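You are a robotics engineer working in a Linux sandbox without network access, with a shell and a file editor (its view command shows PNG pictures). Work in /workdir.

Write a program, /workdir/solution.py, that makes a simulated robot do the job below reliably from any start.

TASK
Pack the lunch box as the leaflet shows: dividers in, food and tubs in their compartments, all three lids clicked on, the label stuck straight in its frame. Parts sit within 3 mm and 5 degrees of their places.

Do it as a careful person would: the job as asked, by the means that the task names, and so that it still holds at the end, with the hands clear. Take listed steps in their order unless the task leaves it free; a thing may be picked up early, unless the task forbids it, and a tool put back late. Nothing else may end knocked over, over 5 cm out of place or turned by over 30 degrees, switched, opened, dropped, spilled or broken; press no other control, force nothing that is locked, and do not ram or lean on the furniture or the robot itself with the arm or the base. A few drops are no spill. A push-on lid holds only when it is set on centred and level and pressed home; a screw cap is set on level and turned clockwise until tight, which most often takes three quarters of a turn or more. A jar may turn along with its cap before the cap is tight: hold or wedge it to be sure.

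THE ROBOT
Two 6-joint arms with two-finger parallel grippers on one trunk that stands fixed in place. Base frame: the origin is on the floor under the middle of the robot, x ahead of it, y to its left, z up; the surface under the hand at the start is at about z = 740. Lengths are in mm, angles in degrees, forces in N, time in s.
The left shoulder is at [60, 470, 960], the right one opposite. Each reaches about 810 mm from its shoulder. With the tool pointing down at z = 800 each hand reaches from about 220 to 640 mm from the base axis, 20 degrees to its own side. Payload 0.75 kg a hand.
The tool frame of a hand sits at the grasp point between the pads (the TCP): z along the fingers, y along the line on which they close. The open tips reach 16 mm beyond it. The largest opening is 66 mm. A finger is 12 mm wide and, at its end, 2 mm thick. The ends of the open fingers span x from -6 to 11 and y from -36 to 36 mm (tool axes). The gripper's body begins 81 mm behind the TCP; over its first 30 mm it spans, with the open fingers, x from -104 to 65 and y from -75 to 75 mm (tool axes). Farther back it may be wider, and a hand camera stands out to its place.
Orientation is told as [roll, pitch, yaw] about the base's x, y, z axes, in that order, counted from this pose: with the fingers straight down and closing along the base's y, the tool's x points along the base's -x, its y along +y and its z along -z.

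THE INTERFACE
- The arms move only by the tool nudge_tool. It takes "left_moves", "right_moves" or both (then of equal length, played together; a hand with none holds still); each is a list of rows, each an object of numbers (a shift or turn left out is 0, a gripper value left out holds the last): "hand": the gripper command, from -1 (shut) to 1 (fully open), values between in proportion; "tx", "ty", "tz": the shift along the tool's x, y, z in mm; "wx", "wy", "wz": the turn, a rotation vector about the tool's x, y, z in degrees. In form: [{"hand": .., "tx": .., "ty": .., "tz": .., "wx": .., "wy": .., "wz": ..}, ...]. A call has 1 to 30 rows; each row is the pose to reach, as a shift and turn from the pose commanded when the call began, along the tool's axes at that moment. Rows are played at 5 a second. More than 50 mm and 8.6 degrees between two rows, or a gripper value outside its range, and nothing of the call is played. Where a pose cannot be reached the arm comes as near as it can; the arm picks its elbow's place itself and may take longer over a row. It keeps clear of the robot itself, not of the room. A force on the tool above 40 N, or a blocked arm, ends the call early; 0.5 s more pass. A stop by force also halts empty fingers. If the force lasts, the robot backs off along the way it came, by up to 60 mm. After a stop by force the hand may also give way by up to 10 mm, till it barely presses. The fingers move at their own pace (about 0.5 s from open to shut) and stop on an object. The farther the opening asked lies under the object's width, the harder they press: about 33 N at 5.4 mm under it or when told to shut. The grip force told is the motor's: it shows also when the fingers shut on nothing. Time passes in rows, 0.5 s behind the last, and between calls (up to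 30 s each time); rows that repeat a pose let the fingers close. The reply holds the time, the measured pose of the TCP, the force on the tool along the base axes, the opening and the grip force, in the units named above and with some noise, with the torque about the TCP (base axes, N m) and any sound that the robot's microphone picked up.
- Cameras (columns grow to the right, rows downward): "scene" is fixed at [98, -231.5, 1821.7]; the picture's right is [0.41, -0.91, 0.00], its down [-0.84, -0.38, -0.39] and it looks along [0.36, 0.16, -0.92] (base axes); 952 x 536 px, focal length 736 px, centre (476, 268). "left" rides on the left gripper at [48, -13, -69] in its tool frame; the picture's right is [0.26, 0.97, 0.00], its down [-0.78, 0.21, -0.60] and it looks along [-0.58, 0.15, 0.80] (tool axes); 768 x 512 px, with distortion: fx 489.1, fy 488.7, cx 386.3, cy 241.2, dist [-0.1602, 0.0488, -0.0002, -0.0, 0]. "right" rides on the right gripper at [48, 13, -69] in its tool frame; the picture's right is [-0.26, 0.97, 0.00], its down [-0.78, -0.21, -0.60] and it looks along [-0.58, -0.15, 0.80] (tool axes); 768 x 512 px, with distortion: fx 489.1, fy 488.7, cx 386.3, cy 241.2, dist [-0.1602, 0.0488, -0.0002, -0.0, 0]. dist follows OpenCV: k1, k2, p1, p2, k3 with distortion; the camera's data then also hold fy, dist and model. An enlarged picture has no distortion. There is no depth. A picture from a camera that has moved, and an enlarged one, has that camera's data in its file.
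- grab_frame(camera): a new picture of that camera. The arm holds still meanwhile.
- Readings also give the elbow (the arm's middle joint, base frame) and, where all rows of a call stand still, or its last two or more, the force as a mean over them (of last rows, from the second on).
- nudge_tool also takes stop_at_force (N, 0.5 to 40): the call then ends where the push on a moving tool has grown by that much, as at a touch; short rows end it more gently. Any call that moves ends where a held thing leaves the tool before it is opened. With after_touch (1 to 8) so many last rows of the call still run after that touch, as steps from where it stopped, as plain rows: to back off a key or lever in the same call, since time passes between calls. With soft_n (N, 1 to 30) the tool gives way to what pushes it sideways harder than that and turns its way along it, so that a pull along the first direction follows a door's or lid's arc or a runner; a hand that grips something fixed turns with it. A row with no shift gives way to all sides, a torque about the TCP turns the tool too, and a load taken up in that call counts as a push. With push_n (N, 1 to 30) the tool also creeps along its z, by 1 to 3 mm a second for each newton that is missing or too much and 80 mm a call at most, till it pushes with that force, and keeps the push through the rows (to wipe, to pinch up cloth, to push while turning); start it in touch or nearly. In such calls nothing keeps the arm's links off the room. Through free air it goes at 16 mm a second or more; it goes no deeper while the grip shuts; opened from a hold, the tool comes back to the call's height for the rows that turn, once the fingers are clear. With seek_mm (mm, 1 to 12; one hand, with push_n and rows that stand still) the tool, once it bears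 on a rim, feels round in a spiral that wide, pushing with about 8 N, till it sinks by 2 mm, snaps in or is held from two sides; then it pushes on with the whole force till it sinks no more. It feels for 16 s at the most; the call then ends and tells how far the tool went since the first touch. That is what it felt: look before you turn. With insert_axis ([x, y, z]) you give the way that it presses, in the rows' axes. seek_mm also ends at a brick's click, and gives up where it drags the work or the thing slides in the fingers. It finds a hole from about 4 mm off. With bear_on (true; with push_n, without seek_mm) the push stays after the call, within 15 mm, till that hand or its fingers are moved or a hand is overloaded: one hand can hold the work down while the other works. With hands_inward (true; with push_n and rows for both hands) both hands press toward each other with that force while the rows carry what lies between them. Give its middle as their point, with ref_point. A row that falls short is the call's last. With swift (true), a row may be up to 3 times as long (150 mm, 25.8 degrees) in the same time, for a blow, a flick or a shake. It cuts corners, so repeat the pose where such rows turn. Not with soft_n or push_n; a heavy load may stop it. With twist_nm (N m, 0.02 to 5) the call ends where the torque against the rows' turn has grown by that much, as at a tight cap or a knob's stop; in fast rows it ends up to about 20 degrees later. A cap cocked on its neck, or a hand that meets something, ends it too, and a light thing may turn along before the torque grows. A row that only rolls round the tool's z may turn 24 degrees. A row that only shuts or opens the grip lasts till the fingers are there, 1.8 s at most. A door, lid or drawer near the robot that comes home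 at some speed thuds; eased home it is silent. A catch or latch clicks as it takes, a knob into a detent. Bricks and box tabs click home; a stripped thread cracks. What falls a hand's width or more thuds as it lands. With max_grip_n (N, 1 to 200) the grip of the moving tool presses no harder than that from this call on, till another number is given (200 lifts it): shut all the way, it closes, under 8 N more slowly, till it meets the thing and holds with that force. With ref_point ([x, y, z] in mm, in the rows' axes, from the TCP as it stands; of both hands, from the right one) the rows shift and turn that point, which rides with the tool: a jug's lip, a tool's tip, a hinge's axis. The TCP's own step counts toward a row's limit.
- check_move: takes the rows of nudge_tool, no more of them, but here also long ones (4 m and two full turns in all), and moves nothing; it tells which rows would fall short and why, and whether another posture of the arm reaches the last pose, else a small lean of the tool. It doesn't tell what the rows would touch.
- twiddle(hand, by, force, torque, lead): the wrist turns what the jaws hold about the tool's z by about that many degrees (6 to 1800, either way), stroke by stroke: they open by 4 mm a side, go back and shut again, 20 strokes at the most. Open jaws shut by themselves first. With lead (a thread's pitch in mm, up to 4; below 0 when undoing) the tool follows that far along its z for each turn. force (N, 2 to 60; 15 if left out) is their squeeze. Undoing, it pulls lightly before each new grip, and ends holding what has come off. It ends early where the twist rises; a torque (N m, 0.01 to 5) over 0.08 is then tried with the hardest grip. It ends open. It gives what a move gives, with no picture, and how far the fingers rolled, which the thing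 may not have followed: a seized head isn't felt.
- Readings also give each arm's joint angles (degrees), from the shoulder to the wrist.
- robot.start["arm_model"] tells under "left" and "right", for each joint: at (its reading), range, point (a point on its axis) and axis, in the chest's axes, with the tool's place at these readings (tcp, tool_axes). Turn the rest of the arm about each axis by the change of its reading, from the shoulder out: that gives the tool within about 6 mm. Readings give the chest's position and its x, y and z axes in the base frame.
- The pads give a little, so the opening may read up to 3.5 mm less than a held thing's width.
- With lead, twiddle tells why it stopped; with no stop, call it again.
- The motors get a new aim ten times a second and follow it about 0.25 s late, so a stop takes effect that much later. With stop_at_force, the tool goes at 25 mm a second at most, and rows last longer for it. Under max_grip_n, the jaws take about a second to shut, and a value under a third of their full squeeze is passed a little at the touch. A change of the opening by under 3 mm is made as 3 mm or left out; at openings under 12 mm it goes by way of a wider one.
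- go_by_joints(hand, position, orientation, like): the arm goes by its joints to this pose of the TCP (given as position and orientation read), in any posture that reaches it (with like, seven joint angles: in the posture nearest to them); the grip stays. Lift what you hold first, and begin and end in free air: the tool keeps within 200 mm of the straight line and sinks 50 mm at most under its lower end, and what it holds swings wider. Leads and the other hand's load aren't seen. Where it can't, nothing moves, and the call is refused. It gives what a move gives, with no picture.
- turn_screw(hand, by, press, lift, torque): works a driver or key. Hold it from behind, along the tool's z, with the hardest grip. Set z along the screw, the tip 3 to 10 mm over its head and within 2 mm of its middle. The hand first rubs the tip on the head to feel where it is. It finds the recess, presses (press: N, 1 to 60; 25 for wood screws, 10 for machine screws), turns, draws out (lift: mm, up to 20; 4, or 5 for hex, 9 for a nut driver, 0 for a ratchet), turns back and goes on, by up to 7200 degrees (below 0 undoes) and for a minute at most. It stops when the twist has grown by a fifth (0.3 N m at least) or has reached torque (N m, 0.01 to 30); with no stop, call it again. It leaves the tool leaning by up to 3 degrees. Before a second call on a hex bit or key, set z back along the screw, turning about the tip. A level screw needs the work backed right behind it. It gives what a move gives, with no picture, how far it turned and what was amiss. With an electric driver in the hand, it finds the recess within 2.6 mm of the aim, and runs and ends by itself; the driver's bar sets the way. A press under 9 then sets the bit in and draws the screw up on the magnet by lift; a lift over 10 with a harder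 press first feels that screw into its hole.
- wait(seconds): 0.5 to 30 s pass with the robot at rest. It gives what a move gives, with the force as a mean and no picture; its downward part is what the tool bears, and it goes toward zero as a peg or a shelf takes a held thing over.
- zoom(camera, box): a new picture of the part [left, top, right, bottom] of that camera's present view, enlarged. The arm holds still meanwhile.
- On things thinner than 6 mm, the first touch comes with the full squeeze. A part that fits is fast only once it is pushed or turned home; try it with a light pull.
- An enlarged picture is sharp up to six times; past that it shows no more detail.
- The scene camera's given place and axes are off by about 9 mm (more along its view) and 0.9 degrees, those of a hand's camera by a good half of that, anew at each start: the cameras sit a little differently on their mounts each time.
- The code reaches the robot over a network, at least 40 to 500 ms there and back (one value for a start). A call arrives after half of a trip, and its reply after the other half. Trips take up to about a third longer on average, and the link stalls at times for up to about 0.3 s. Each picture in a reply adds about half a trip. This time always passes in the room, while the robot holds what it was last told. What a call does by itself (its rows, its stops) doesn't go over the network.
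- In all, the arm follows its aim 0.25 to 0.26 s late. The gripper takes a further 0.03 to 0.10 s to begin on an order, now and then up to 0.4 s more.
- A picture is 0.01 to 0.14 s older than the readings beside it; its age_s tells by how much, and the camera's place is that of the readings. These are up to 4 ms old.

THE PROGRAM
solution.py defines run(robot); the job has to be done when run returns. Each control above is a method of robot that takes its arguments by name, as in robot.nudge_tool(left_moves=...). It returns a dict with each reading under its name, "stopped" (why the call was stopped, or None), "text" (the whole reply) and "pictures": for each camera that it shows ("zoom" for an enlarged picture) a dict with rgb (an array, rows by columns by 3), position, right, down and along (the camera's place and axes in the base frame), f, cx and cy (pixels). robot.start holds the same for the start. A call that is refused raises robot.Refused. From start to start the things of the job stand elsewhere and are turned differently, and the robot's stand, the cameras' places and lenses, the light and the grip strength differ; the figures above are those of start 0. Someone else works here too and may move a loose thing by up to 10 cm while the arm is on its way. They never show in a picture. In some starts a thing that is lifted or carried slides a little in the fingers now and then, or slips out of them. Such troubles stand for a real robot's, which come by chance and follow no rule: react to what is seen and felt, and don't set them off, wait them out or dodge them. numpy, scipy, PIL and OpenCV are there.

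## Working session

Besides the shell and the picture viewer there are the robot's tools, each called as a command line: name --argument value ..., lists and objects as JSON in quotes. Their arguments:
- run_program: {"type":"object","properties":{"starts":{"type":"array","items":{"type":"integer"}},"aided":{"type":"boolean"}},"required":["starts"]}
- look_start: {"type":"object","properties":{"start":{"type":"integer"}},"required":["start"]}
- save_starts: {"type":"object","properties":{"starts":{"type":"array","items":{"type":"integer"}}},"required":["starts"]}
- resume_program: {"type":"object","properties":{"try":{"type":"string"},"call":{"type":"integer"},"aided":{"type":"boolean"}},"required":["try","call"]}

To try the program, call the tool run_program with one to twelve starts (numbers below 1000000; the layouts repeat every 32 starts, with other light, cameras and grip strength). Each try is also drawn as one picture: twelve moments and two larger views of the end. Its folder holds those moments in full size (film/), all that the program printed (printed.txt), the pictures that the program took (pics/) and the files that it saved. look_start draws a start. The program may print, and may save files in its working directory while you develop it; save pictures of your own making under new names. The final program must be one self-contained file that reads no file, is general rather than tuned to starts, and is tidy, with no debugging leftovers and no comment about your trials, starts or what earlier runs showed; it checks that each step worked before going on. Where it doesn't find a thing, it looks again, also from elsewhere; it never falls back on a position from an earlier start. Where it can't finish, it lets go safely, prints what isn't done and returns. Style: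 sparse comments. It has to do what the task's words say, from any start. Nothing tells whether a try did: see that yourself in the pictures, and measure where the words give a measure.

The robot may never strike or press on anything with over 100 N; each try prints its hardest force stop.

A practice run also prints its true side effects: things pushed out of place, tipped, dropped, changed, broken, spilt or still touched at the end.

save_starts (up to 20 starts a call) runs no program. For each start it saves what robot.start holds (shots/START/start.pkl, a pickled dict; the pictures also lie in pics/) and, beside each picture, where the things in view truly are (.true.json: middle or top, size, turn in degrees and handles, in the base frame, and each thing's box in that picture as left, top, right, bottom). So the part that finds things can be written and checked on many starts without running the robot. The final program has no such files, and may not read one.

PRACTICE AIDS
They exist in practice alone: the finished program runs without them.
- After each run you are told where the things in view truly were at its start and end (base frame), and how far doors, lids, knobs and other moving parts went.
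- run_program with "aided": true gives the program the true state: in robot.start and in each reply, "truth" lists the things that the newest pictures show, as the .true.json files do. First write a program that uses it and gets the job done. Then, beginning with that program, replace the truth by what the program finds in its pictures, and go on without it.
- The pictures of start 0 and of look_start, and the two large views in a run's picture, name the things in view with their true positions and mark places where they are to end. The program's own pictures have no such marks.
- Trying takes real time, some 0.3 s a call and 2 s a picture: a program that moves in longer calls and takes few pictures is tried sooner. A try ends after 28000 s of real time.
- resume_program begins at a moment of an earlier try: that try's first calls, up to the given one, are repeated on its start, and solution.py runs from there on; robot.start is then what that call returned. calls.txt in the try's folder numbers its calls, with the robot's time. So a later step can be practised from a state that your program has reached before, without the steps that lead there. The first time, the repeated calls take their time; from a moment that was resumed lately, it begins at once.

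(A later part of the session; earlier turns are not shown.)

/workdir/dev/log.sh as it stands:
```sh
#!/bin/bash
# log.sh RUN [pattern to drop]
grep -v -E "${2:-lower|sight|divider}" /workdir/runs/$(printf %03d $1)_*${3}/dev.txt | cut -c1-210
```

```bash
cd /workdir && dev/log.sh 37 "sight|^\[[0-9]+\]       lower|lies" start0 | head -120
```

```text
[4]    scene [-1.69 -3.69  3.94  0.57  0.1  -0.71] 190 190
[57] calibration [-1.31 -0.08 -0.1   1.32  1.87 -4.63  0.64  9.15  4.91 -3.07 -0.47 -0.16 -0.25 -0.39 -0.47  0.42  2.69 -1.48 -1.57  0.44  0.07  4.86  2.9   0.26 -0.12  0.34 -4.45 -7.87 -1.05] [3.49 2.26 1.93 1
[58]    scene [-1.63 -3.7   3.96  0.57  0.1  -0.71] 190 190
[58] box [ 428.55 -152.87  740.  ] -94.05356903341934 [([429.0, -148.0, 765.0], -93.0, 0)] [array([1.09, 0.99, 0.92]), array([1.11, 0.98, 0.91])] [1.11 0.99 0.9 ]
== checkpoint 65 t 176.9
[66] long divider right boxed cost 33.0 lean 26 [ 428.55 -152.87  744.  ] None [ 35.16  33.13  98.75  10.33  40.85 -55.66]
[69]    spot [0.98 0.23 0.02]
[74]    grip [-0.13 -0.09  4.34 -0.11  0.25  0.11] width 4.3 force 32.9
[77]    in hand [-1.11 -1.28  2.23  0.02 -0.14  0.02] fit 0.95 vis 0.33 [ 429.9  -152.59  800.71] -93.9 0.8 [([429.0, -149.0, 825.0], -93.0, 0)]
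[80]    mishap the right hand met something on its way down
[85]    in hand [ 3.64 -0.61  3.55  0.15  5.02  0.23] fit 0.95 vis 0.33 [ 429.78 -156.59  797.57] -93.8 5.2 [([428.0, -152.0, 765.0], -92.0, 0)]
[92]    release [-0.28  0.32 -3.47  0.1   0.21  0.04] [0.5 0.7 2.5]
== checkpoint 95 t 225.8
[98] short divider right boxed cost 30.4 lean 24 [ 426.92 -118.33  744.  ] [ 28.48  64.03  39.18  -8.08  51.89 111.01] [42.95 47.31 70.24 -1.32 60.77 49.33]
[100]    spot [ 0.29  0.07 -0.17]
[107]    grip [-0.21  0.52  4.9   0.27  0.15 -0.25] width 3.5 force 33.0
[110]    in hand [-1.59 -0.05 -0.41  0.11 -4.39  0.28] fit 1.00 vis 0.30 [ 429.52 -121.29  803.29] -3.5 4.8 [([428.0, -117.0, 823.0], -3.0, 5)]
[118]    release [ 0.03 -0.14  0.31  0.04  0.06  0.03] [-3.  -2.5  8.8]
== checkpoint 121 t 276.4
[123] short divider right boxed cost 21.9 lean 16 [ 423.15 -199.18  744.  ] [ 25.66  64.16  37.56   5.77  61.68 106.11] [33.37 43.38 78.83  4.97 64.42 36.97]
[125]    spot [-0.06 -0.01 -0.11]
[131]    grip [ 1.04  0.77  3.78  0.15 -0.18  0.27] width 1.8 force 33.2
[134]    in hand [ 1.81 -0.16 -1.41  0.19 -0.27  0.33] fit 1.00 vis 0.33 [ 423.35 -201.97  805.62] -3.7 0.9 [([425.0, -197.0, 825.0], -3.0, 1)]
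[141]    release [0.19 0.58 0.36 0.11 0.1  0.04] [-1.1 -0.3 10.9]
== checkpoint 144 t 319.2
[146] croquette left relay cost 1.2 lean 0 [304.   2. 740.] [ 26.95  32.14 103.9   -2.69  45.5  -66.72] [62.57 49.95 69.07 -2.69 62.51 63.74]
[148]    spot [-2.35  2.48  0.  ]
[152]    grip [ 1.88 -1.5   1.29 -0.05 -0.3   0.  ] width 43.5 force 3.6
[161]    release [ 1.07  2.96  1.19  0.94 -0.48 -0.68] [-0.5 -0.7  1.8]
== checkpoint 164 t 360.7
[165] croquette right boxed cost 8.7 lean 0 [472.83 -81.07 744.  ] [  64.51   49.92   68.27   -1.32   60.12 -111.84] [ 44.81  57.99  51.24  -1.32  69.09 -38.73]
[168]    spot [2.07 0.49 0.  ]
[173]    grip [ 1.24  1.77  2.08 -0.13 -0.37  0.64] width 42.4 force 9.8
[176]    in hand [-0.13 -0.85  1.16  0.2   2.26  0.07] fit 0.98 vis 0.75 [472.52 -78.43 799.92] -92.9 2.2 [([471.0, -73.0, 816.0], -92.0, 1)]
[182]    release [ 0.43 -0.29  2.19  0.15 -0.2  -0.08] [1.1 1.  1.6]
== checkpoint 185 t 402.3
[187] rib left relay cost 2.3 lean 0 [292. -40. 740.] [ 38.33  38.35  91.47  -2.69  51.72 -54.28] [65.65 56.99 54.89 -2.69 69.66 66.83]
[189]    spot [-2.24 -1.08  0.  ]
[196]    grip [ 0.05  1.16 -0.87  0.2  -0.26  0.01] width 36.3 force 4.7
[201]    release [-0.89  0.37  2.63  0.49 -0.39 -0.27] [ 0.9 -1.5 -4.2]
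== checkpoint 204 t 443.0
[205] rib right boxed cost 1.2 lean 0 [ 468.02 -161.02  744.  ] [  63.69   42.22   84.45   -1.32   51.65 -112.73] [ 38.7   46.31  75.31  -1.32  56.7  -44.95]
[208]    spot [ 2.11 -0.32  0.  ]
[212]    grip [-0.8   0.57 -1.15 -0.52  0.08  0.28] width 36.5 force 2.7
[215]    in hand [-0.2  -0.01 -1.35  0.    1.61 -0.16] fit 0.55 vis 0.71 [ 466.14 -156.44  803.39] -92.6 1.4 [([467.0, -149.0, 815.0], -91.0, 2)]
[219]    release [-0.56 -0.14  2.38  0.03  0.18 -0.1 ] [-0.3 -0.1  4. ]
== checkpoint 223 t 483.3
[225] chicken bite left relay cost 0.0 lean 0 [312.   6. 740.] [ 47.48  32.41 103.36  -2.69  45.77   3.65] [61.88 50.31 68.36 -2.69 62.87  3.05]
[227]    spot [-2.44  2.45  0.  ]
[233]    grip [-0.15  0.23  0.67 -0.01 -0.07 -0.28] width 33.3 force 4.5
[237]    release [ 0.5   0.26  1.65  0.21 -0.05 -0.17] [ 3.2 -7.1 -1.7]
== checkpoint 240 t 520.4
[241] chicken bite right boxed cost 6.6 lean 23 [ 483.27 -222.9   744.  ] [ 66.63  40.    92.51 -18.69  25.17 -50.99] [ 35.56  33.39 105.13 -24.75  20.01 -42.81]
[244]    spot [ 1.32 -0.92  0.  ]
[249]    grip [ 0.17  1.31  1.18  0.25  0.12 -0.73] width 30.5 force 4.3
[252]    in hand [ 0.76  1.36 -0.99 -0.    0.    0.  ] fit 0.81 vis 0.68 [ 477.58 -222.1   799.79] -48.0 0.9 [([481.0, -215.0, 814.0], -142.0, 1)]
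[258]    release [ 0.45 -0.2   2.38 -0.06 -0.06  0.04] [-4.5 -4.3  2.7]
== checkpoint 262 t 560.9
[263] chicken bite right relay cost 5.4 lean 0 [292. -40. 740.] [31.28 43.26 81.42 -1.32 53.64 37.59] [62.78 42.94 83.   -1.32 52.38 36.1 ]
[265]    spot [-0.34  0.59  0.  ]
[268]    grip [-0.77 -0.69 -1.83  0.08  0.28 -0.06] width 35.8 force 5.0
[272]    release [ 2.71  0.2   2.31  0.07 -0.21 -0.18] [1.8 2.2 5.5]
   <call 273 t=594.0> None ['heard: thud, thud']
== checkpoint 275 t 601.8
[277] chicken bite right boxed cost 6.9 lean 23 [ 483.42 -222.75  744.  ] [ 64.91  33.73 105.59 -22.47  18.35 131.79] [ 37.4   34.41 103.01 -32.79  26.28 159.76]
[279]    spot [0.   0.94 0.  ]
[284]    grip [ 2.4   2.01  1.55  0.12 -0.6  -0.29] width 29.5 force 5.1
[287]    in hand [-0.48  0.75  2.48  0.    0.    0.  ] fit 1.02 vis 0.66 [ 482.28 -221.85  798.85] -48.3 0.6 [([484.0, -217.0, 813.0], -169.0, 1)]
[294]    release [-0.45 -0.21  0.49 -0.03  0.06 -0.12] [-0.2 -0.1 -2.4]
== checkpoint 298 t 641.6
[299] short divider right boxed cost 1.6 lean 0 [ 422.59 -201.77  744.  ] [46.67 40.81 82.6  -1.32 54.9  53.42] [39.58 32.47 99.35 -1.32 46.49 46.43]
[301]    mishap the short divider isn't where it was
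== checkpoint 302 t 658.8
[303] short divider right boxed cost 1.7 lean 0 [ 422.59 -201.77  744.  ] [46.71 40.76 82.7  -1.32 54.86 53.44] [39.58 32.47 99.35 -1.32 46.49 46.43]
[305]    mishap the short divider isn't where it was
== checkpoint 306 t 675.3
[307] short divider right boxed cost 1.6 lean 0 [ 422.59 -201.77  744.  ] [46.7  40.79 82.65 -1.32 54.88 53.44] [39.58 32.47 99.35 -1.32 46.49 46.43]
[309]    mishap the short divider isn't where it was
== checkpoint 310 t 691.7
[311] short divider right boxed cost 1.6 lean 0 [ 422.59 -201.77  744.  ] [46.72 40.76 82.7  -1.32 54.86 53.47] [39.58 32.47 99.35 -1.32 46.49 46.43]
[313]    mishap the short divider isn't where it was
== checkpoint 314 t 707.7
[315] short divider right boxed cost 1.6 lean 0 [ 422.59 -201.77  744.  ] [46.71 40.77 82.67 -1.32 54.87 53.45] [39.58 32.47 99.35 -1.32 46.49 46.43]
[317]    mishap the short divider isn't where it was
== checkpoint 318 t 723.8
[319] short divider right boxed cost 1.6 lean 0 [ 422.59 -201.77  744.  ] [46.72 40.76 82.7  -1.32 54.86 53.47] [39.58 32.47 99.35 -1.32 46.49 46.43]
[321]    mishap the short divider isn't where it was
== checkpoint 322 t 739.8
[323] short divider right boxed cost 1.6 lean 0 [ 422.59 -201.77  744.  ] [46.71 40.78 82.66 -1.32 54.88 53.45] [39.58 32.47 99.35 -1.32 46.49 46.43]
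[325]    mishap the short divider isn't where it was
== checkpoint 326 t 755.8
[327] short divider right boxed cost 1.6 lean 0 [ 422.59 -201.77  744.  ] [46.7  40.79 82.65 -1.32 54.88 53.44] [39.58 32.47 99.35 -1.32 46.49 46.43]
[329]    mishap the short divider isn't where it was
== checkpoint 330 t 772.3
[331] short divider right boxed cost 1.6 lean 0 [ 422.59 -201.77  744.  ] [46.72 40.76 82.7  -1.32 54.86 53.47] [39.58 32.47 99.35 -1.32 46.49 46.43]
[333]    mishap the short divider isn't where it was
== checkpoint 334 t 788.8
[335] short divider right boxed cost 1.6 lean 0 [ 422.59 -201.77  744.  ] [46.71 40.78 82.66 -1.32 54.87 53.45] [39.58 32.47 99.35 -1.32 46.49 46.43]
[337]    mishap the short divider isn't where it was
== checkpoint 338 t 805.6
[339] short divider right boxed cost 1.6 lean 0 [ 422.59 -201.77  744.  ] [46.71 40.77 82.68 -1.32 54.87 53.46] [39.58 32.47 99.35 -1.32 46.49 46.43]
[341]    mishap the short divider isn't where it was
== checkpoint 342 t 822.4
FAILED the short divider isn't in its place
Traceback (most recent call last):
  File "solution.py", line 2045, in run
    c.pack(contents)
    ~~~~~~^^^^^^^^^^
  File "solution.py", line 1723, in pack
    self.fetch(amiss[0])
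    ~~~~~~~~~~^^^^^^^^^^
  File "solution.py", line 1686, in fetch
    raise Failed("the %s isn't in its place" % thing.kind.name)
<run_path>.Failed: the short divider isn't in its place
real 772 s, cpu 127 s, sim 822.4
```

```bash
cd /workdir && grep -E "lies" runs/037_start0/dev.txt | cut -c1-170 | tail -42; grep -E "^\[(2[6-7][0-9]|7[6-9]|8[0-9]|9[0-2])\].*(lower|release)" runs/037_start0/dev.txt | cut -c1-160; ls runs/037_start0 | head -5; cat dev/see.py
```

```text
[95]    lies long divider True [-0.04  0.02] 0.0 ('true', array([-1. , -0.1,  0. ]), 1, 0)
[121]    lies long divider True [0.07 0.04] 0.1 ('true', array([-1. , -0.1,  0. ]), 1, 0)
[121]    lies short divider True [-0.56 -0.4 ] 0.2 ('true', array([-1. , -1.3,  0. ]), 1, 0)
[144]    lies long divider True [0.22 0.13] 0.2 ('true', array([ 0., -0., -0.]), 1, 0)
[144]    lies short divider True [-0.55 -0.27] 0.2 ('true', array([-1. , -1.3,  0. ]), 1, 0)
[144]    lies short divider True [0.16 0.66] -0.0 ('true', array([-0. ,  1.2, -0. ]), 1, 0)
[185]    lies long divider True [0.71 0.34] 0.0 ('true', array([ 0., -0., -0.]), 1, 0)
[185]    lies short divider True [-0.56 -0.15] 0.2 ('true', array([ 0. , -1.1,  0. ]), 1, 0)
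[185]    lies short divider True [0.72 0.4 ] -0.0 ('true', array([ 0.1,  0.1, -0. ]), 1, 1)
[185]    lies croquette True [ 1.5  -0.44] 0.1 ('true', array([ 0.7, -2.1,  0.1]), 1, 0)
[223]    lies long divider True [0.68 0.35] 0.0 ('true', array([ 0., -0., -0.]), 1, 0)
[223]    lies short divider True [-0.54 -0.09] 0.2 ('true', array([ 0. , -1.1,  0. ]), 1, 0)
[223]    lies short divider True [0.69 0.4 ] 0.0 ('true', array([-0. ,  1.1, -0. ]), 1, 1)
[223]    lies croquette True [ 1.45 -0.47] 0.1 ('true', array([ 0.7, -2.1,  0.1]), 1, 0)
[223]    lies rib True [-0.11  0.47] -1.0 ('true', array([-2.2, -1.1,  0.1]), 1, 0)
[262]    lies long divider True [0.34 0.34] 0.0 ('true', array([ 0., -0., -0.]), 1, 0)
[262]    lies short divider True [-0.54 -0.06] 0.2 ('true', array([-1. , -1.1,  0. ]), 1, 0)
[262]    lies short divider True [0.16 0.4 ] -0.0 ('true', array([-0. ,  1.1, -0. ]), 1, 0)
[262]    lies croquette True [ 1.46 -0.46] 0.1 ('true', array([-0.3, -1.1,  0.1]), 1, 0)
[262]    lies rib True [-0.04  0.51] -1.2 ('true', array([-2.2, -1.1,  0.1]), 1, 0)
[262]    lies chicken bite True [-0.83  3.14] 45.0 ('true', array([-2.3,  3.6,  0.1]), -50, 0)
[298]    lies long divider True [0.27 0.11] -0.1 ('true', array([ 0., -0., -0.]), 1, 0)
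[298]    lies short divider True [-0.62 -0.23] 0.0 ('true', array([ 0. , -1.5,  0. ]), 1, 0)
[298]    lies short divider False [0.16 0.4 ] -0.0 ('true', array([-80. ,  -1.5,   0. ]), 1, 0)
[298]    lies croquette True [ 1.02 -0.61] 0.0 ('true', array([ 0.3, -1.8,  0.1]), 1, 0)
[298]    lies rib True [-0.68  0.55] -1.1 ('true', array([-2.6, -1.1,  0.1]), 2, 0)
[298]    lies chicken bite True [ 1.16 -0.55] 45.0 ('true', array([0.3, 0.4, 0.1]), -75, 0)
[79]       lower [-2.44 -1.03  0.26 -0.07  0.29 -0.21] [-4.1 -1.1  3. ]
[80]       lower [ 0.63  0.48  5.46 -0.11  0.09 -0.26] [-7.4 -5.2  9. ]
[87]       lower [ 0.69  0.43  0.23  0.35 -0.19  0.03] [0.4 0.7 2.9]
[88]       lower [ 1.53  0.1   1.03  0.14 -0.27  0.08] [0.8 0.3 2.1]
[89]       lower [ 1.28 -0.08  0.79  0.14 -0.27  0.06] [ 1.  -0.5  2.1]
[90]       lower [ 0.74 -0.06 -0.02  0.14 -0.28  0.03] [ 2.  -0.1  2.2]
[91]       lower [-0.54 -0.93 -0.69 -0.32  0.26 -0.16] [ 0.2 -0.3  2.4]
[92]    release [-0.28  0.32 -3.47  0.1   0.21  0.04] [0.5 0.7 2.5]
[267]       lower [-0.27 -0.5  -0.44  0.17  0.17 -0.05] [1.  0.3 2.2]
[270]       lower [ 2.64  0.24  3.28 -0.17 -0.66  0.01] [-3.1 -6.3  5.9]
[272]    release [ 2.71  0.2   2.31  0.07 -0.21 -0.18] [1.8 2.2 5.5]
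calls.txt
cp_121.pkl
cp_144.pkl
cp_164.pkl
cp_185.pkl
exec(open('/workdir/dev/lib.py').read())
# see.py run scale cols call...
V=views(sys.argv[1]); calls=[int(a) for a in sys.argv[4:]] or list(V)
print(list(V))
save('v/a.png',sheet([overlay(V[k]) for k in calls],int(sys.argv[3]),float(sys.argv[2]),calls))
```

```bash
cd /workdir && dev/log.sh 37 "sight|^\[[0-9]+\]       lower|lies|checkpoint" start2 | tail -n +4 | cut -c1-170 | head -150
```

```text
[58] box [ 351.18 -177.79  740.  ] -85.86579421811548 [([348.0, -179.0, 765.0], -86.0, 0)] [array([1.1 , 0.98, 0.92]), array([1.06, 0.98, 0.96])] [1.08 0.99 0.94]
[66] long divider right boxed cost 4.7 lean 10 [ 351.18 -177.79  744.  ] [ 26.61  58.35  48.13  11.08  71.21 -65.44] [ 35.52  24.16 115.83  16.15  37.29 -67.29]
[68]    spot [-0.23 -0.01  0.04]
[73]    grip [ 1.67  0.36  0.29  0.01 -0.51  0.13] width 2.1 force 32.8
[76]    in hand [-0.64 -0.37  0.19 -0.01  0.43  0.21] fit 0.99 vis 0.22 [ 353.15 -177.95  804.35] -86.4 1.0 [([350.0, -179.0, 824.0], -87.0, 1)]
[87]    release [ 0.03  0.23  0.29  0.13 -0.32  0.07] [-2.2 -2.4 15.9]
[91] short divider right boxed cost 3.5 lean 0 [ 348.34 -138.04  744.  ] [ 32.84  57.01  50.25   1.43  74.49 -56.33] [ 50.12  31.15 101.6    1.43  49.01  48.96]
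[93]    spot [-0.1  -0.   -0.03]
[96]    grip [ 0.25 -0.19 -3.17 -0.06  0.08 -0.03] width 1.8 force 33.0
[99]    in hand [ 1.23 -0.13 -0.83  0.1   2.47  0.81] fit 0.91 vis 0.13 [ 348.53 -140.    806.51] -176.5 2.1 [([348.0, -141.0, 825.0], -176.0, 1)]
[109]    release [ 0.65  1.36  0.38  0.36 -0.23  0.03] [-5.3 -5.2  9.3]
[113] short divider right boxed cost 2.4 lean 0 [ 355.55 -217.59  744.  ] [ 34.52  50.79  62.62   1.43  68.35 -54.61] [ 41.52  24.2  114.95   1.43  42.61  40.5 ]
[115]    spot [0.07 0.   0.03]
[118]    grip [-0.88 -1.78 -3.39 -0.25  0.41 -0.12] width 1.8 force 33.0
[121]    in hand [-0.07  0.27 -2.52 -0.18  0.9   0.64] fit 0.94 vis 0.10 [ 355.45 -218.16  808.82] -176.4 0.6 [([353.0, -220.0, 826.0], -176.0, 1)]
[129]    release [ 1.24  0.62  0.21  0.05 -0.04 -0.05] [-5.3 -6.2 13.6]
[134] croquette left relay cost 1.7 lean 0 [298.  -8. 740.] [ 36.89  20.8  126.04  -0.05  33.03 -46.87] [ 63.48  50.18  68.24  -0.05  61.45 108.44]
[136]    spot [1.87 1.66 0.  ]
[140]    grip [ 0.02 -0.9   0.31 -0.43 -0.03 -0.3 ] width 43.5 force 3.2
[146]    release [ 0.7   0.63  1.92  0.1  -0.33  0.07] [ 5.1 -9.5 -5.5]
[150] croquette right boxed cost 8.5 lean 0 [391.56 -93.93 743.99] [61.95 47.92 71.99  1.43 61.85 20.  ] [ 47.46  43.56  79.82   1.43  58.38 136.34]
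[152]    spot [-0.18  0.61  0.  ]
[155]    grip [-1.69 -3.28 -4.96 -0.53  0.35 -0.06] width 43.5 force 3.6
[159]    in hand [-0.33  0.33  0.59 -0.11 -1.48 -0.  ] fit 0.78 vis 0.72 [389.8  -93.99 801.76] -86.0 1.0 [([388.0, -95.0, 818.0], -87.0, 0)]
[163]    release [-0.51 -0.16  0.37 -0.24  0.21 -0.01] [-1.8 -1.2  1.1]
[168] rib left relay cost 2.6 lean 0 [358.  -4. 740.] [ 47.35  29.54 108.67  -0.05  41.65 -37.9 ] [ 57.8   55.9   56.72  -0.05  67.25 102.76]
[170]    mishap the rib isn't where it was
[174] rib left relay cost 4.6 lean 0 [358.  -4. 740.] [ 37.64  22.7  121.31  -0.05  35.87 -47.75] [ 57.8   55.6   56.7   -0.05  67.57 102.76]
[176]    spot [ 1.77 -1.21  0.  ]
[181]    grip [ 1.91 -1.75  0.68 -0.2  -0.4   0.13] width 36.3 force 3.4
[186]    release [ 1.04  0.13  0.73  0.37 -0.18 -0.14] [ 1.8 -2.9 -3. ]
[190] rib right boxed cost 2.9 lean 0 [ 398.34 -173.46  743.99] [56.4  55.19 57.98  1.43 68.59 13.99] [ 40.03  36.11  95.44   1.43  50.22 129.29]
[192]    spot [-0.56  0.21  0.  ]
[195]    grip [-0.26 -0.31 -1.75 -0.08  0.16 -0.08] width 35.6 force 5.0
[199]    in hand [ 1.78  0.89 -3.03  0.01 -5.65 -0.12] fit 0.79 vis 0.69 [ 398.5  -170.15  808.12] -86.1 5.0 [([395.0, -173.0, 820.0], -86.0, 0)]
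[204]    release [-0.37 -0.52  2.29 -0.    0.06  0.09] [-3.3 -4.1  3.8]
[207] rib right boxed cost 4.3 lean 0 [ 398.34 -173.43  743.99] [ 40.2   35.94  95.02   1.43  50.79 -49.58] [ 40.64  36.26  94.38   1.43  51.13 -50.11]
[209]    spot [-0.66 -1.3   0.  ]
[215]    grip [ 0.75  0.55 -0.19 -0.18 -0.24  0.34] width 35.9 force 5.1
[218]    in hand [-1.81 -0.13 -1.5  -0.03  0.95 -0.49] fit 0.70 vis 0.70 [ 397.41 -170.63  805.05] -85.9 1.0 [([394.0, -171.0, 818.0], -86.0, 0)]
[222]    release [ 0.3  -0.11  1.59  0.23 -0.25 -0.13] [ 0.6 -0.8  2.1]
[226] rib right boxed cost 7.0 lean 0 [ 398.35 -173.43  743.99] [ 40.31  36.37  94.17   1.43  51.22 -49.09] [ 40.64  36.26  94.37   1.43  51.13 -50.1 ]
[228]    spot [-1.11 -0.54  0.  ]
[237]    grip [-0.5  -1.09  0.3  -0.05 -0.14 -0.29] width 36.1 force 5.2
[240]    in hand [-0.93  0.08 -1.85 -0.   -0.2  -0.49] fit 0.60 vis 0.70 [ 398.89 -175.73  803.32] -85.9 0.1 [([396.0, -176.0, 816.0], -86.0, 0)]
[244]    release [-0.41  0.36  1.93 -0.08 -0.06  0.16] [-3.3 -2.5  3.9]
[249] chicken bite right boxed cost 11.6 lean 23 [ 420.83 -233.08  744.  ] [70.58 57.52 55.38  3.41 45.91 87.46] [ 38.43  27.18 117.8  -39.26  22.39 164.33]
[252]    spot [-0.78  0.93  0.  ]
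[260]    grip [-0.07 -0.8  -2.23 -0.32 -0.14  0.38] width 30.6 force 5.3
[263]    in hand [ 0.14  0.36 -0.32 -0.   -0.   -0.  ] fit 1.02 vis 0.65 [ 419.61 -229.78  805.27] -71.4 1.0 [([417.0, -233.0, 821.0], -158.0, 1)]
[269]    release [0.12 0.56 1.52 0.06 0.   0.28] [-1.9 -2.9  2.5]
[275] chicken bite left relay cost 1.4 lean 0 [364.  -4. 740.] [ 53.9   20.63 126.38  -0.05  32.86  38.86] [57.38 57.44 53.62 -0.05 68.82 42.34]
[277]    spot [1.24 1.57 0.  ]
[280]    grip [-1.25  0.27 -1.91  0.16 -0.03 -0.01] width 30.6 force 4.8
[285]    release [-0.81  0.08  0.4  -0.16 -0.03  0.06] [ 4.1 -5.  -3.2]
[289] chicken bite right boxed cost 4.7 lean 23 [ 423.66 -271.95  744.  ] [ 62.77  45.93  79.95 -24.96  43.32 -21.13] [ 33.91  25.21 121.96 -41.82  19.07 -16.99]
[292]    spot [-0.01  0.17  0.  ]
[296]    grip [ 1.35 -0.03 -0.1  -0.26 -0.75  0.52] width 31.5 force 3.2
[299]    in hand [ 0.04 -1.13  0.44  0.    0.   -0.  ] fit 0.79 vis 0.67 [ 423.8  -269.47  803.4 ] -11.0 0.6 [([420.0, -271.0, 818.0], -96.0, 1)]
[304]    release [-0.03 -0.64  0.95  0.09 -0.2  -0.14] [-0.3  0.5  2.4]
[309] chicken bite left relay cost 1.3 lean 0 [358.  -4. 740.] [ 46.46  14.53 138.42  -0.05  26.92  46.41] [57.89 56.61 55.29 -0.05 67.97 42.85]
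[311]    spot [1.24 1.92 0.  ]
[315]    grip [ 1.12  0.22  0.04 -0.02  0.11 -0.21] width 29.9 force 4.0
[320]    release [ 0.8  -0.3   0.54 -0.02 -0.28 -0.24] [ 4.2 -5.9 -3.5]
[324] chicken bite right boxed cost 1.5 lean 0 [ 384.85 -255.27  744.01] [56.35 55.18 57.99  1.43 68.58 14.38] [ 32.35  28.74 110.18   1.42  42.85  31.78]
[326]    spot [-0.16 -0.33  0.  ]
[332]    grip [ 0.96  3.22  3.13  0.74 -0.99  0.59] width 32.7 force 4.4
[335]    in hand [-1.   -0.28  0.81  0.   -0.   -0.  ] fit 0.94 vis 0.73 [ 385.94 -254.45  803.21] -56.4 0.8 [([383.0, -256.0, 819.0], -141.0, 2)]
[341]    release [ 0.17  0.5   1.69  0.22 -0.02 -0.05] [-2.3 -1.3 -0.7]
[345] rice roll right boxed cost 5.7 lean 0 [ 286.94 -100.62  744.  ] [68.33 63.09 41.07  1.43 77.6  86.36] [57.21 34.22 98.96  1.44 48.6  56.63]
[348]    spot [ 0.4  -0.57  0.  ]
[356]    grip [-0.94 -3.07 -3.18 -0.93  0.5  -0.11] width 34.0 force 2.5
[359]    in hand [ 2.45 -0.89 -0.47 -0.   -0.    0.  ] fit 0.45 vis 0.61 [ 282.47 -102.76  804.4 ] 18.7 0.4 [([280.0, -103.0, 815.0], -60.0, 0)]
[365]    release [ 0.05  0.3   1.03  0.03 -0.25 -0.2 ] [ 2.6  2.6 -2.1]
[369] rice roll right boxed cost 9.7 lean 10 [326.85 -97.96 743.99] [62.48 64.07 39.01  0.79 68.68  5.71] [ 56.87  34.47  98.38 -10.78  43.69  65.09]
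[372]    spot [0.41 1.26 0.  ]
[378]    grip [-0.75 -0.55 -2.46 -0.05 -0.43  0.33] width 30.6 force 10.4
[379]    mishap the fingers missed the rice roll
[382] rice roll right boxed cost 9.4 lean 10 [326.85 -97.96 743.99] [62.37 63.66 39.84  0.81 68.27  5.6 ] [ 56.87  34.47  98.38 -10.78  43.69  65.09]
[385]    spot [0.43 1.18 0.  ]
[390]    grip [ 0.24 -0.85  0.57 -0.18  0.11  0.07] width 32.2 force 9.5
[393]    in hand [ 0.45 -1.27 -1.56 -0.   -0.    0.  ] fit 0.57 vis 0.61 [328.18 -98.43 806.25] -56.2 0.5 [([325.0, -98.0, 817.0], -142.0, 0)]
[399]    release [-0.4  -0.39  2.   -0.33  0.17 -0.16] [1.5 2.5 0. ]
[404] radish tub left relay cost 1.0 lean 10 [360.  -4. 740.] [ 27.81  36.25  94.96   4.63  39.21 -20.59] [ 56.84  48.82  69.82   3.93  51.8  -20.38]
[406]    spot [ 3.64 -0.3   0.  ]
[409]    grip [-1.64  0.02 -2.94 -0.04  0.33 -0.38] width 46.5 force 6.8
[414]    release [ 2.26  0.62  2.11 -0.12 -0.69  0.17] [ 2.5 -2.2  0.2]
[418] radish tub right boxed cost 2.6 lean 0 [ 311.87 -179.05  744.02] [56.39 55.32 56.07  1.43 70.37 -0.58] [ 48.21  27.08 111.15   1.43  43.56   2.67]
[420]    spot [0.31 0.74 0.  ]
[425]    grip [-0.85 -0.86 -0.49 -0.55  0.17  0.19] width 47.1 force 8.5
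[428]    in hand [ 1.28  0.18 -2.64 -0.   -0.   -0.  ] fit 0.90 vis 0.69 [ 311.07 -178.22  807.49] -41.3 0.5 [([309.0, -179.0, 821.0], 50.0, 1)]
[434]    release [ 0.36  0.26  1.67 -0.45  0.2   0.01] [-0.3  0.4 -1.6]
[438] long divider right boxed cost 0.0 lean 0 [ 354.79 -176.36  744.  ] [ 46.06  31.61 100.2    1.43  49.95 -44.5 ] [ 44.3   30.21 103.41   1.43  48.17 -46.23]
[440]    mishap the long divider isn't where it was
[442] long divider right boxed cost 0.0 lean 0 [ 354.79 -176.36  744.  ] [ 46.08  31.62 100.17   1.43  49.97 -44.47] [ 44.3   30.21 103.41   1.43  48.17 -46.23]
[444]    mishap the long divider isn't where it was
[446] long divider right boxed cost 0.0 lean 0 [ 354.79 -176.36  744.  ] [ 46.16  31.7  100.01   1.43  50.04 -44.39] [ 44.3   30.21 103.41   1.43  48.17 -46.23]
[448]    mishap the long divider isn't where it was
[450] long divider right boxed cost 0.0 lean 0 [ 354.79 -176.36  744.  ] [ 46.27  31.82  99.79   1.43  50.15 -44.29] [ 44.3   30.21 103.41   1.43  48.17 -46.23]
[452]    mishap the long divider isn't where it was
[454] long divider right boxed cost 0.0 lean 0 [ 354.79 -176.36  744.  ] [ 46.14  31.68 100.05   1.43  50.02 -44.41] [ 44.3   30.21 103.41   1.43  48.17 -46.23]
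[456]    mishap the long divider isn't where it was
[458] long divider right boxed cost 0.0 lean 0 [ 354.79 -176.36  744.  ] [ 44.67  30.3  102.72   1.43  48.74 -45.88] [ 44.3   30.21 103.41   1.43  48.17 -46.23]
[460]    mishap the long divider isn't where it was
[462] long divider right boxed cost 0.0 lean 0 [ 354.79 -176.36  744.  ] [ 46.07  31.61 100.18   1.43  49.96 -44.48] [ 44.3   30.21 103.41   1.43  48.17 -46.23]
[464]    mishap the long divider isn't where it was
[466] long divider right boxed cost 0.0 lean 0 [ 354.79 -176.36  744.  ] [ 45.99  31.54 100.32   1.43  49.89 -44.56] [ 44.3   30.21 103.41   1.43  48.17 -46.23]
[468]    mishap the long divider isn't where it was
[470] long divider right boxed cost 0.0 lean 0 [ 354.79 -176.36  744.  ] [ 46.01  31.56 100.29   1.43  49.9  -44.54] [ 44.3   30.21 103.41   1.43  48.17 -46.23]
[472]    mishap the long divider isn't where it was
[474] long divider right boxed cost 0.0 lean 0 [ 354.79 -176.36  744.  ] [ 46.03  31.58 100.25   1.43  49.93 -44.52] [ 44.3   30.21 103.41   1.43  48.17 -46.23]
[476]    mishap the long divider isn't where it was
[478] long divider right boxed cost 0.0 lean 0 [ 354.79 -176.36  744.  ] [ 46.18  31.72  99.97   1.43  50.06 -44.37] [ 44.3   30.21 103.41   1.43  48.17 -46.23]
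[480]    mishap the long divider isn't where it was
FAILED the long divider isn't in its place
Traceback (most recent call last):
  File "solution.py", line 2045, in run
    c.pack(contents)
    ~~~~~~^^^^^^^^^^
  File "solution.py", line 1723, in pack
    self.fetch(amiss[0])
    ~~~~~~~~~~^^^^^^^^^^
  File "solution.py", line 1686, in fetch
    raise Failed("the %s isn't in its place" % thing.kind.name)
<run_path>.Failed: the long divider isn't in its place
real 1147 s, cpu 173 s, sim 1242.3
```

```bash
cd /workdir && grep -E "lies" runs/037_start2/dev.txt | cut -c1-170 | grep -E "^\[(20[0-9]|22[0-9]|24[0-9]|40[0-9]|43[0-9])\]"; grep -E "^\[(43[4-9]|440)\]" runs/037_start2/dev.txt | grep sight | cut -c1-200 | head -30; python3 dev/see.py 037_start0 0.5 3 262 265 298 301
```

```text
[207]    lies long divider True [0.19 0.42] 0.0 ('true', array([ 0., -0., -0.]), -1, 0)
[207]    lies short divider True [-0.61  0.02] -0.0 ('true', array([-1.1, -0.3,  0. ]), -1, 0)
[207]    lies short divider True [0.48 0.23] 0.0 ('true', array([ 0. , -0.6, -0. ]), -1, 0)
[207]    lies croquette True [ 0.14 -0.14] -0.1 ('true', array([0.7, 0.3, 0.1]), -1, 0)
[207]    lies rib True [4.11 0.3 ] -1.0 ('true', array([ 2.8, -1.1,  0.1]), 0, 0)
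[226]    lies long divider True [0.2  0.45] 0.0 ('true', array([ 0., -0., -0.]), -1, 0)
[226]    lies short divider True [-0.63  0.03] -0.0 ('true', array([-1.1, -0.3,  0. ]), -1, 0)
[226]    lies short divider True [0.46 0.24] 0.0 ('true', array([ 0. , -0.6, -0. ]), -1, 0)
[226]    lies croquette True [ 0.18 -0.1 ] -0.1 ('true', array([0.7, 0.3, 0.1]), -1, 0)
[226]    lies rib True [1.56 2.14] -1.3 ('true', array([-0.2,  0.1,  0.1]), 0, 0)
[248]    lies long divider True [0.21 0.45] 0.0 ('true', array([ 0., -0., -0.]), -1, 0)
[248]    lies short divider True [-0.67  0.05] -0.0 ('true', array([-1.1, -0.3,  0. ]), -1, 0)
[248]    lies short divider True [0.43 0.24] -0.0 ('true', array([ 0. , -0.6, -0. ]), -1, 0)
[248]    lies croquette True [ 0.16 -0.11] 0.0 ('true', array([0.7, 0.3, 0.1]), -1, 0)
[248]    lies rib True [0.47 1.82] -1.1 ('true', array([-1.2,  0.2,  0.1]), 0, 0)
[402]    lies long divider True [0.22 0.39] -0.0 ('true', array([ 0., -0.,  0.]), -1, 0)
[402]    lies short divider True [-0.67  0.08] -0.0 ('true', array([-1. ,  0.5,  0. ]), -1, 0)
[402]    lies short divider True [0.48 0.18] -0.0 ('true', array([ 0.1, -0.5, -0. ]), -1, 0)
[402]    lies croquette True [ 0.28 -0.09] -0.8 ('true', array([0.6, 1. , 0.1]), -1, 0)
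[402]    lies rib True [0.56 1.8 ] -1.1 ('true', array([-1.3,  0.2,  0.1]), 0, 0)
[402]    lies chicken bite True [-0.04  1.88] 15.0 ('true', array([0. , 0.8, 0.1]), -71, 0)
[402]    lies chicken bite True [-0.45  2.2 ] 75.0 ('true', array([0.1, 1.4, 0. ]), -10, 0)
[402]    lies chicken bite True [-0.92 -0.05] 30.0 ('true', array([-0.8, -0.9,  0. ]), -56, 0)
[402]    lies rice roll True [ 0.05 -0.16] -75.0 ('true', array([-1. ,  0.9,  0. ]), 26, 0)
[402]    lies rice roll True [ 0.48 -1.03] 30.0 ('true', array([ 0.4, -0.1,  0. ]), -56, 0)
[437]    lies long divider False [0.22 0.39] -0.0 ('true', array([ 0., -0.,  0.]), -1, 0)
[437]    lies short divider True [-0.67  0.1 ] 0.0 ('true', array([-1. ,  0.5,  0. ]), -1, 0)
[437]    lies short divider True [0.48 0.2 ] -0.0 ('true', array([ 0.1, -0.5, -0. ]), -1, 0)
[437]    lies croquette True [ 0.27 -0.09] -0.8 ('true', array([0.6, 1. , 0.1]), -1, 0)
[437]    lies rib True [0.54 1.78] -1.1 ('true', array([-1.3,  0.1,  0.1]), 0, 0)
[437]    lies chicken bite True [-0.07  1.87] 15.0 ('true', array([-0. ,  0.8,  0.1]), -71, 0)
[437]    lies chicken bite True [-0.45  2.17] 75.0 ('true', array([0.1, 1.4, 0. ]), -10, 0)
[437]    lies chicken bite True [-0.95 -0.14] 30.0 ('true', array([-0.8, -0.9,  0. ]), -56, 0)
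[437]    lies rice roll True [ 0.06 -0.16] -75.0 ('true', array([-1. ,  0.9,  0. ]), 26, 0)
[437]    lies rice roll True [ 0.48 -0.98] 30.0 ('true', array([ 0.4, -0.1,  0. ]), -56, 0)
[437]    lies radish tub True [0.11 1.21] 45.0 ('true', array([-0.6,  1. , -0. ]), -45, 0)
[437]       sight box [ 354.79 -176.36  740.  ] -86.4 score 1.00 fit 1.00 vis 1.00 like 1.00 [([352.0, -178.0, 765.0], -87.0, 0)]
[437]       sight short divider [ 352.36 -135.76  743.99] -176.4 score 1.00 fit 0.99 vis 1.00 like 0.24 [([350.0, -137.0, 764.0], -177.0, 0)]
[437]       sight short divider [ 357.52 -216.75  744.02] -176.5 score 1.00 fit 0.96 vis 1.00 like 0.24 [([354.0, -218.0, 764.0], -177.0, 0)]
[437]       sight croquette [392.67 -94.11 743.95] -87.2 score 0.72 fit 0.99 vis 0.94 like 0.88 [([391.0, -96.0, 759.0], -87.0, 0)]
[437]       sight rib [ 399.53 -174.12  743.98] -87.6 score 0.67 fit 0.71 vis 1.00 like 0.85 [([395.0, -174.0, 758.0], -86.0, 0)]
[437]       sight chicken bite [ 421.85 -233.24  744.  ] -0.0 score 0.62 fit 0.97 vis 0.74 like 0.95 [([418.0, -235.0, 758.0], -157.0, 0)]
[437]       sight chicken bite [ 424.55 -271.76  744.01] 0.0 score 0.66 fit 1.04 vis 0.97 like 0.88 [([421.0, -274.0, 758.0], -96.0, 0)]
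[437]       sight chicken bite [ 384.56 -254.21  744.02] 0.0 score 0.69 fit 0.87 vis 1.00 like 0.85 [([381.0, -256.0, 758.0], -142.0, 0)]
[437]       sight rice roll [ 286.76 -100.5   744.  ] 0.0 score 0.71 fit 0.90 vis 0.89 like 0.89 [([285.0, -101.0, 755.0], -60.0, 0)]
[437]       sight rice roll [325.91 -98.49 743.98] 0.0 score 0.78 fit 0.97 vis 1.00 like 0.83 [([324.0, -100.0, 755.0], -142.0, 0)]
[437]       sight radish tub [ 313.08 -179.07  744.02] -0.0 score 0.77 fit 1.00 vis 1.00 like 0.88 [([310.0, -180.0, 759.0], 49.0, 0)]
[438]       sight long divider [ 353.81 -158.56  746.  ] -86.4 score 0.30 fit 0.84 vis 1.00 like 0.39 [([352.0, -178.0, 765.0], -87.0, 0)]
[3, 4, 58, 59, 60, 61, 62, 63, 66, 69, 76, 77, 82, 83, 84, 85, 95, 96, 97, 98, 100, 109, 110, 121, 122, 123, 125, 133, 134, 144, 145, 146, 148, 165, 168, 175, 176, 185, 186, 187, 189, 205, 208, 214, 215, 223, 224, 225, 227, 241, 244, 251, 252, 262, 263, 265, 276, 277, 279, 286, 287, 298, 299, 301, 303, 305, 307, 309, 311, 313, 315, 317, 319, 321, 323, 325, 327, 329, 331, 333, 335, 337, 339, 341]
```

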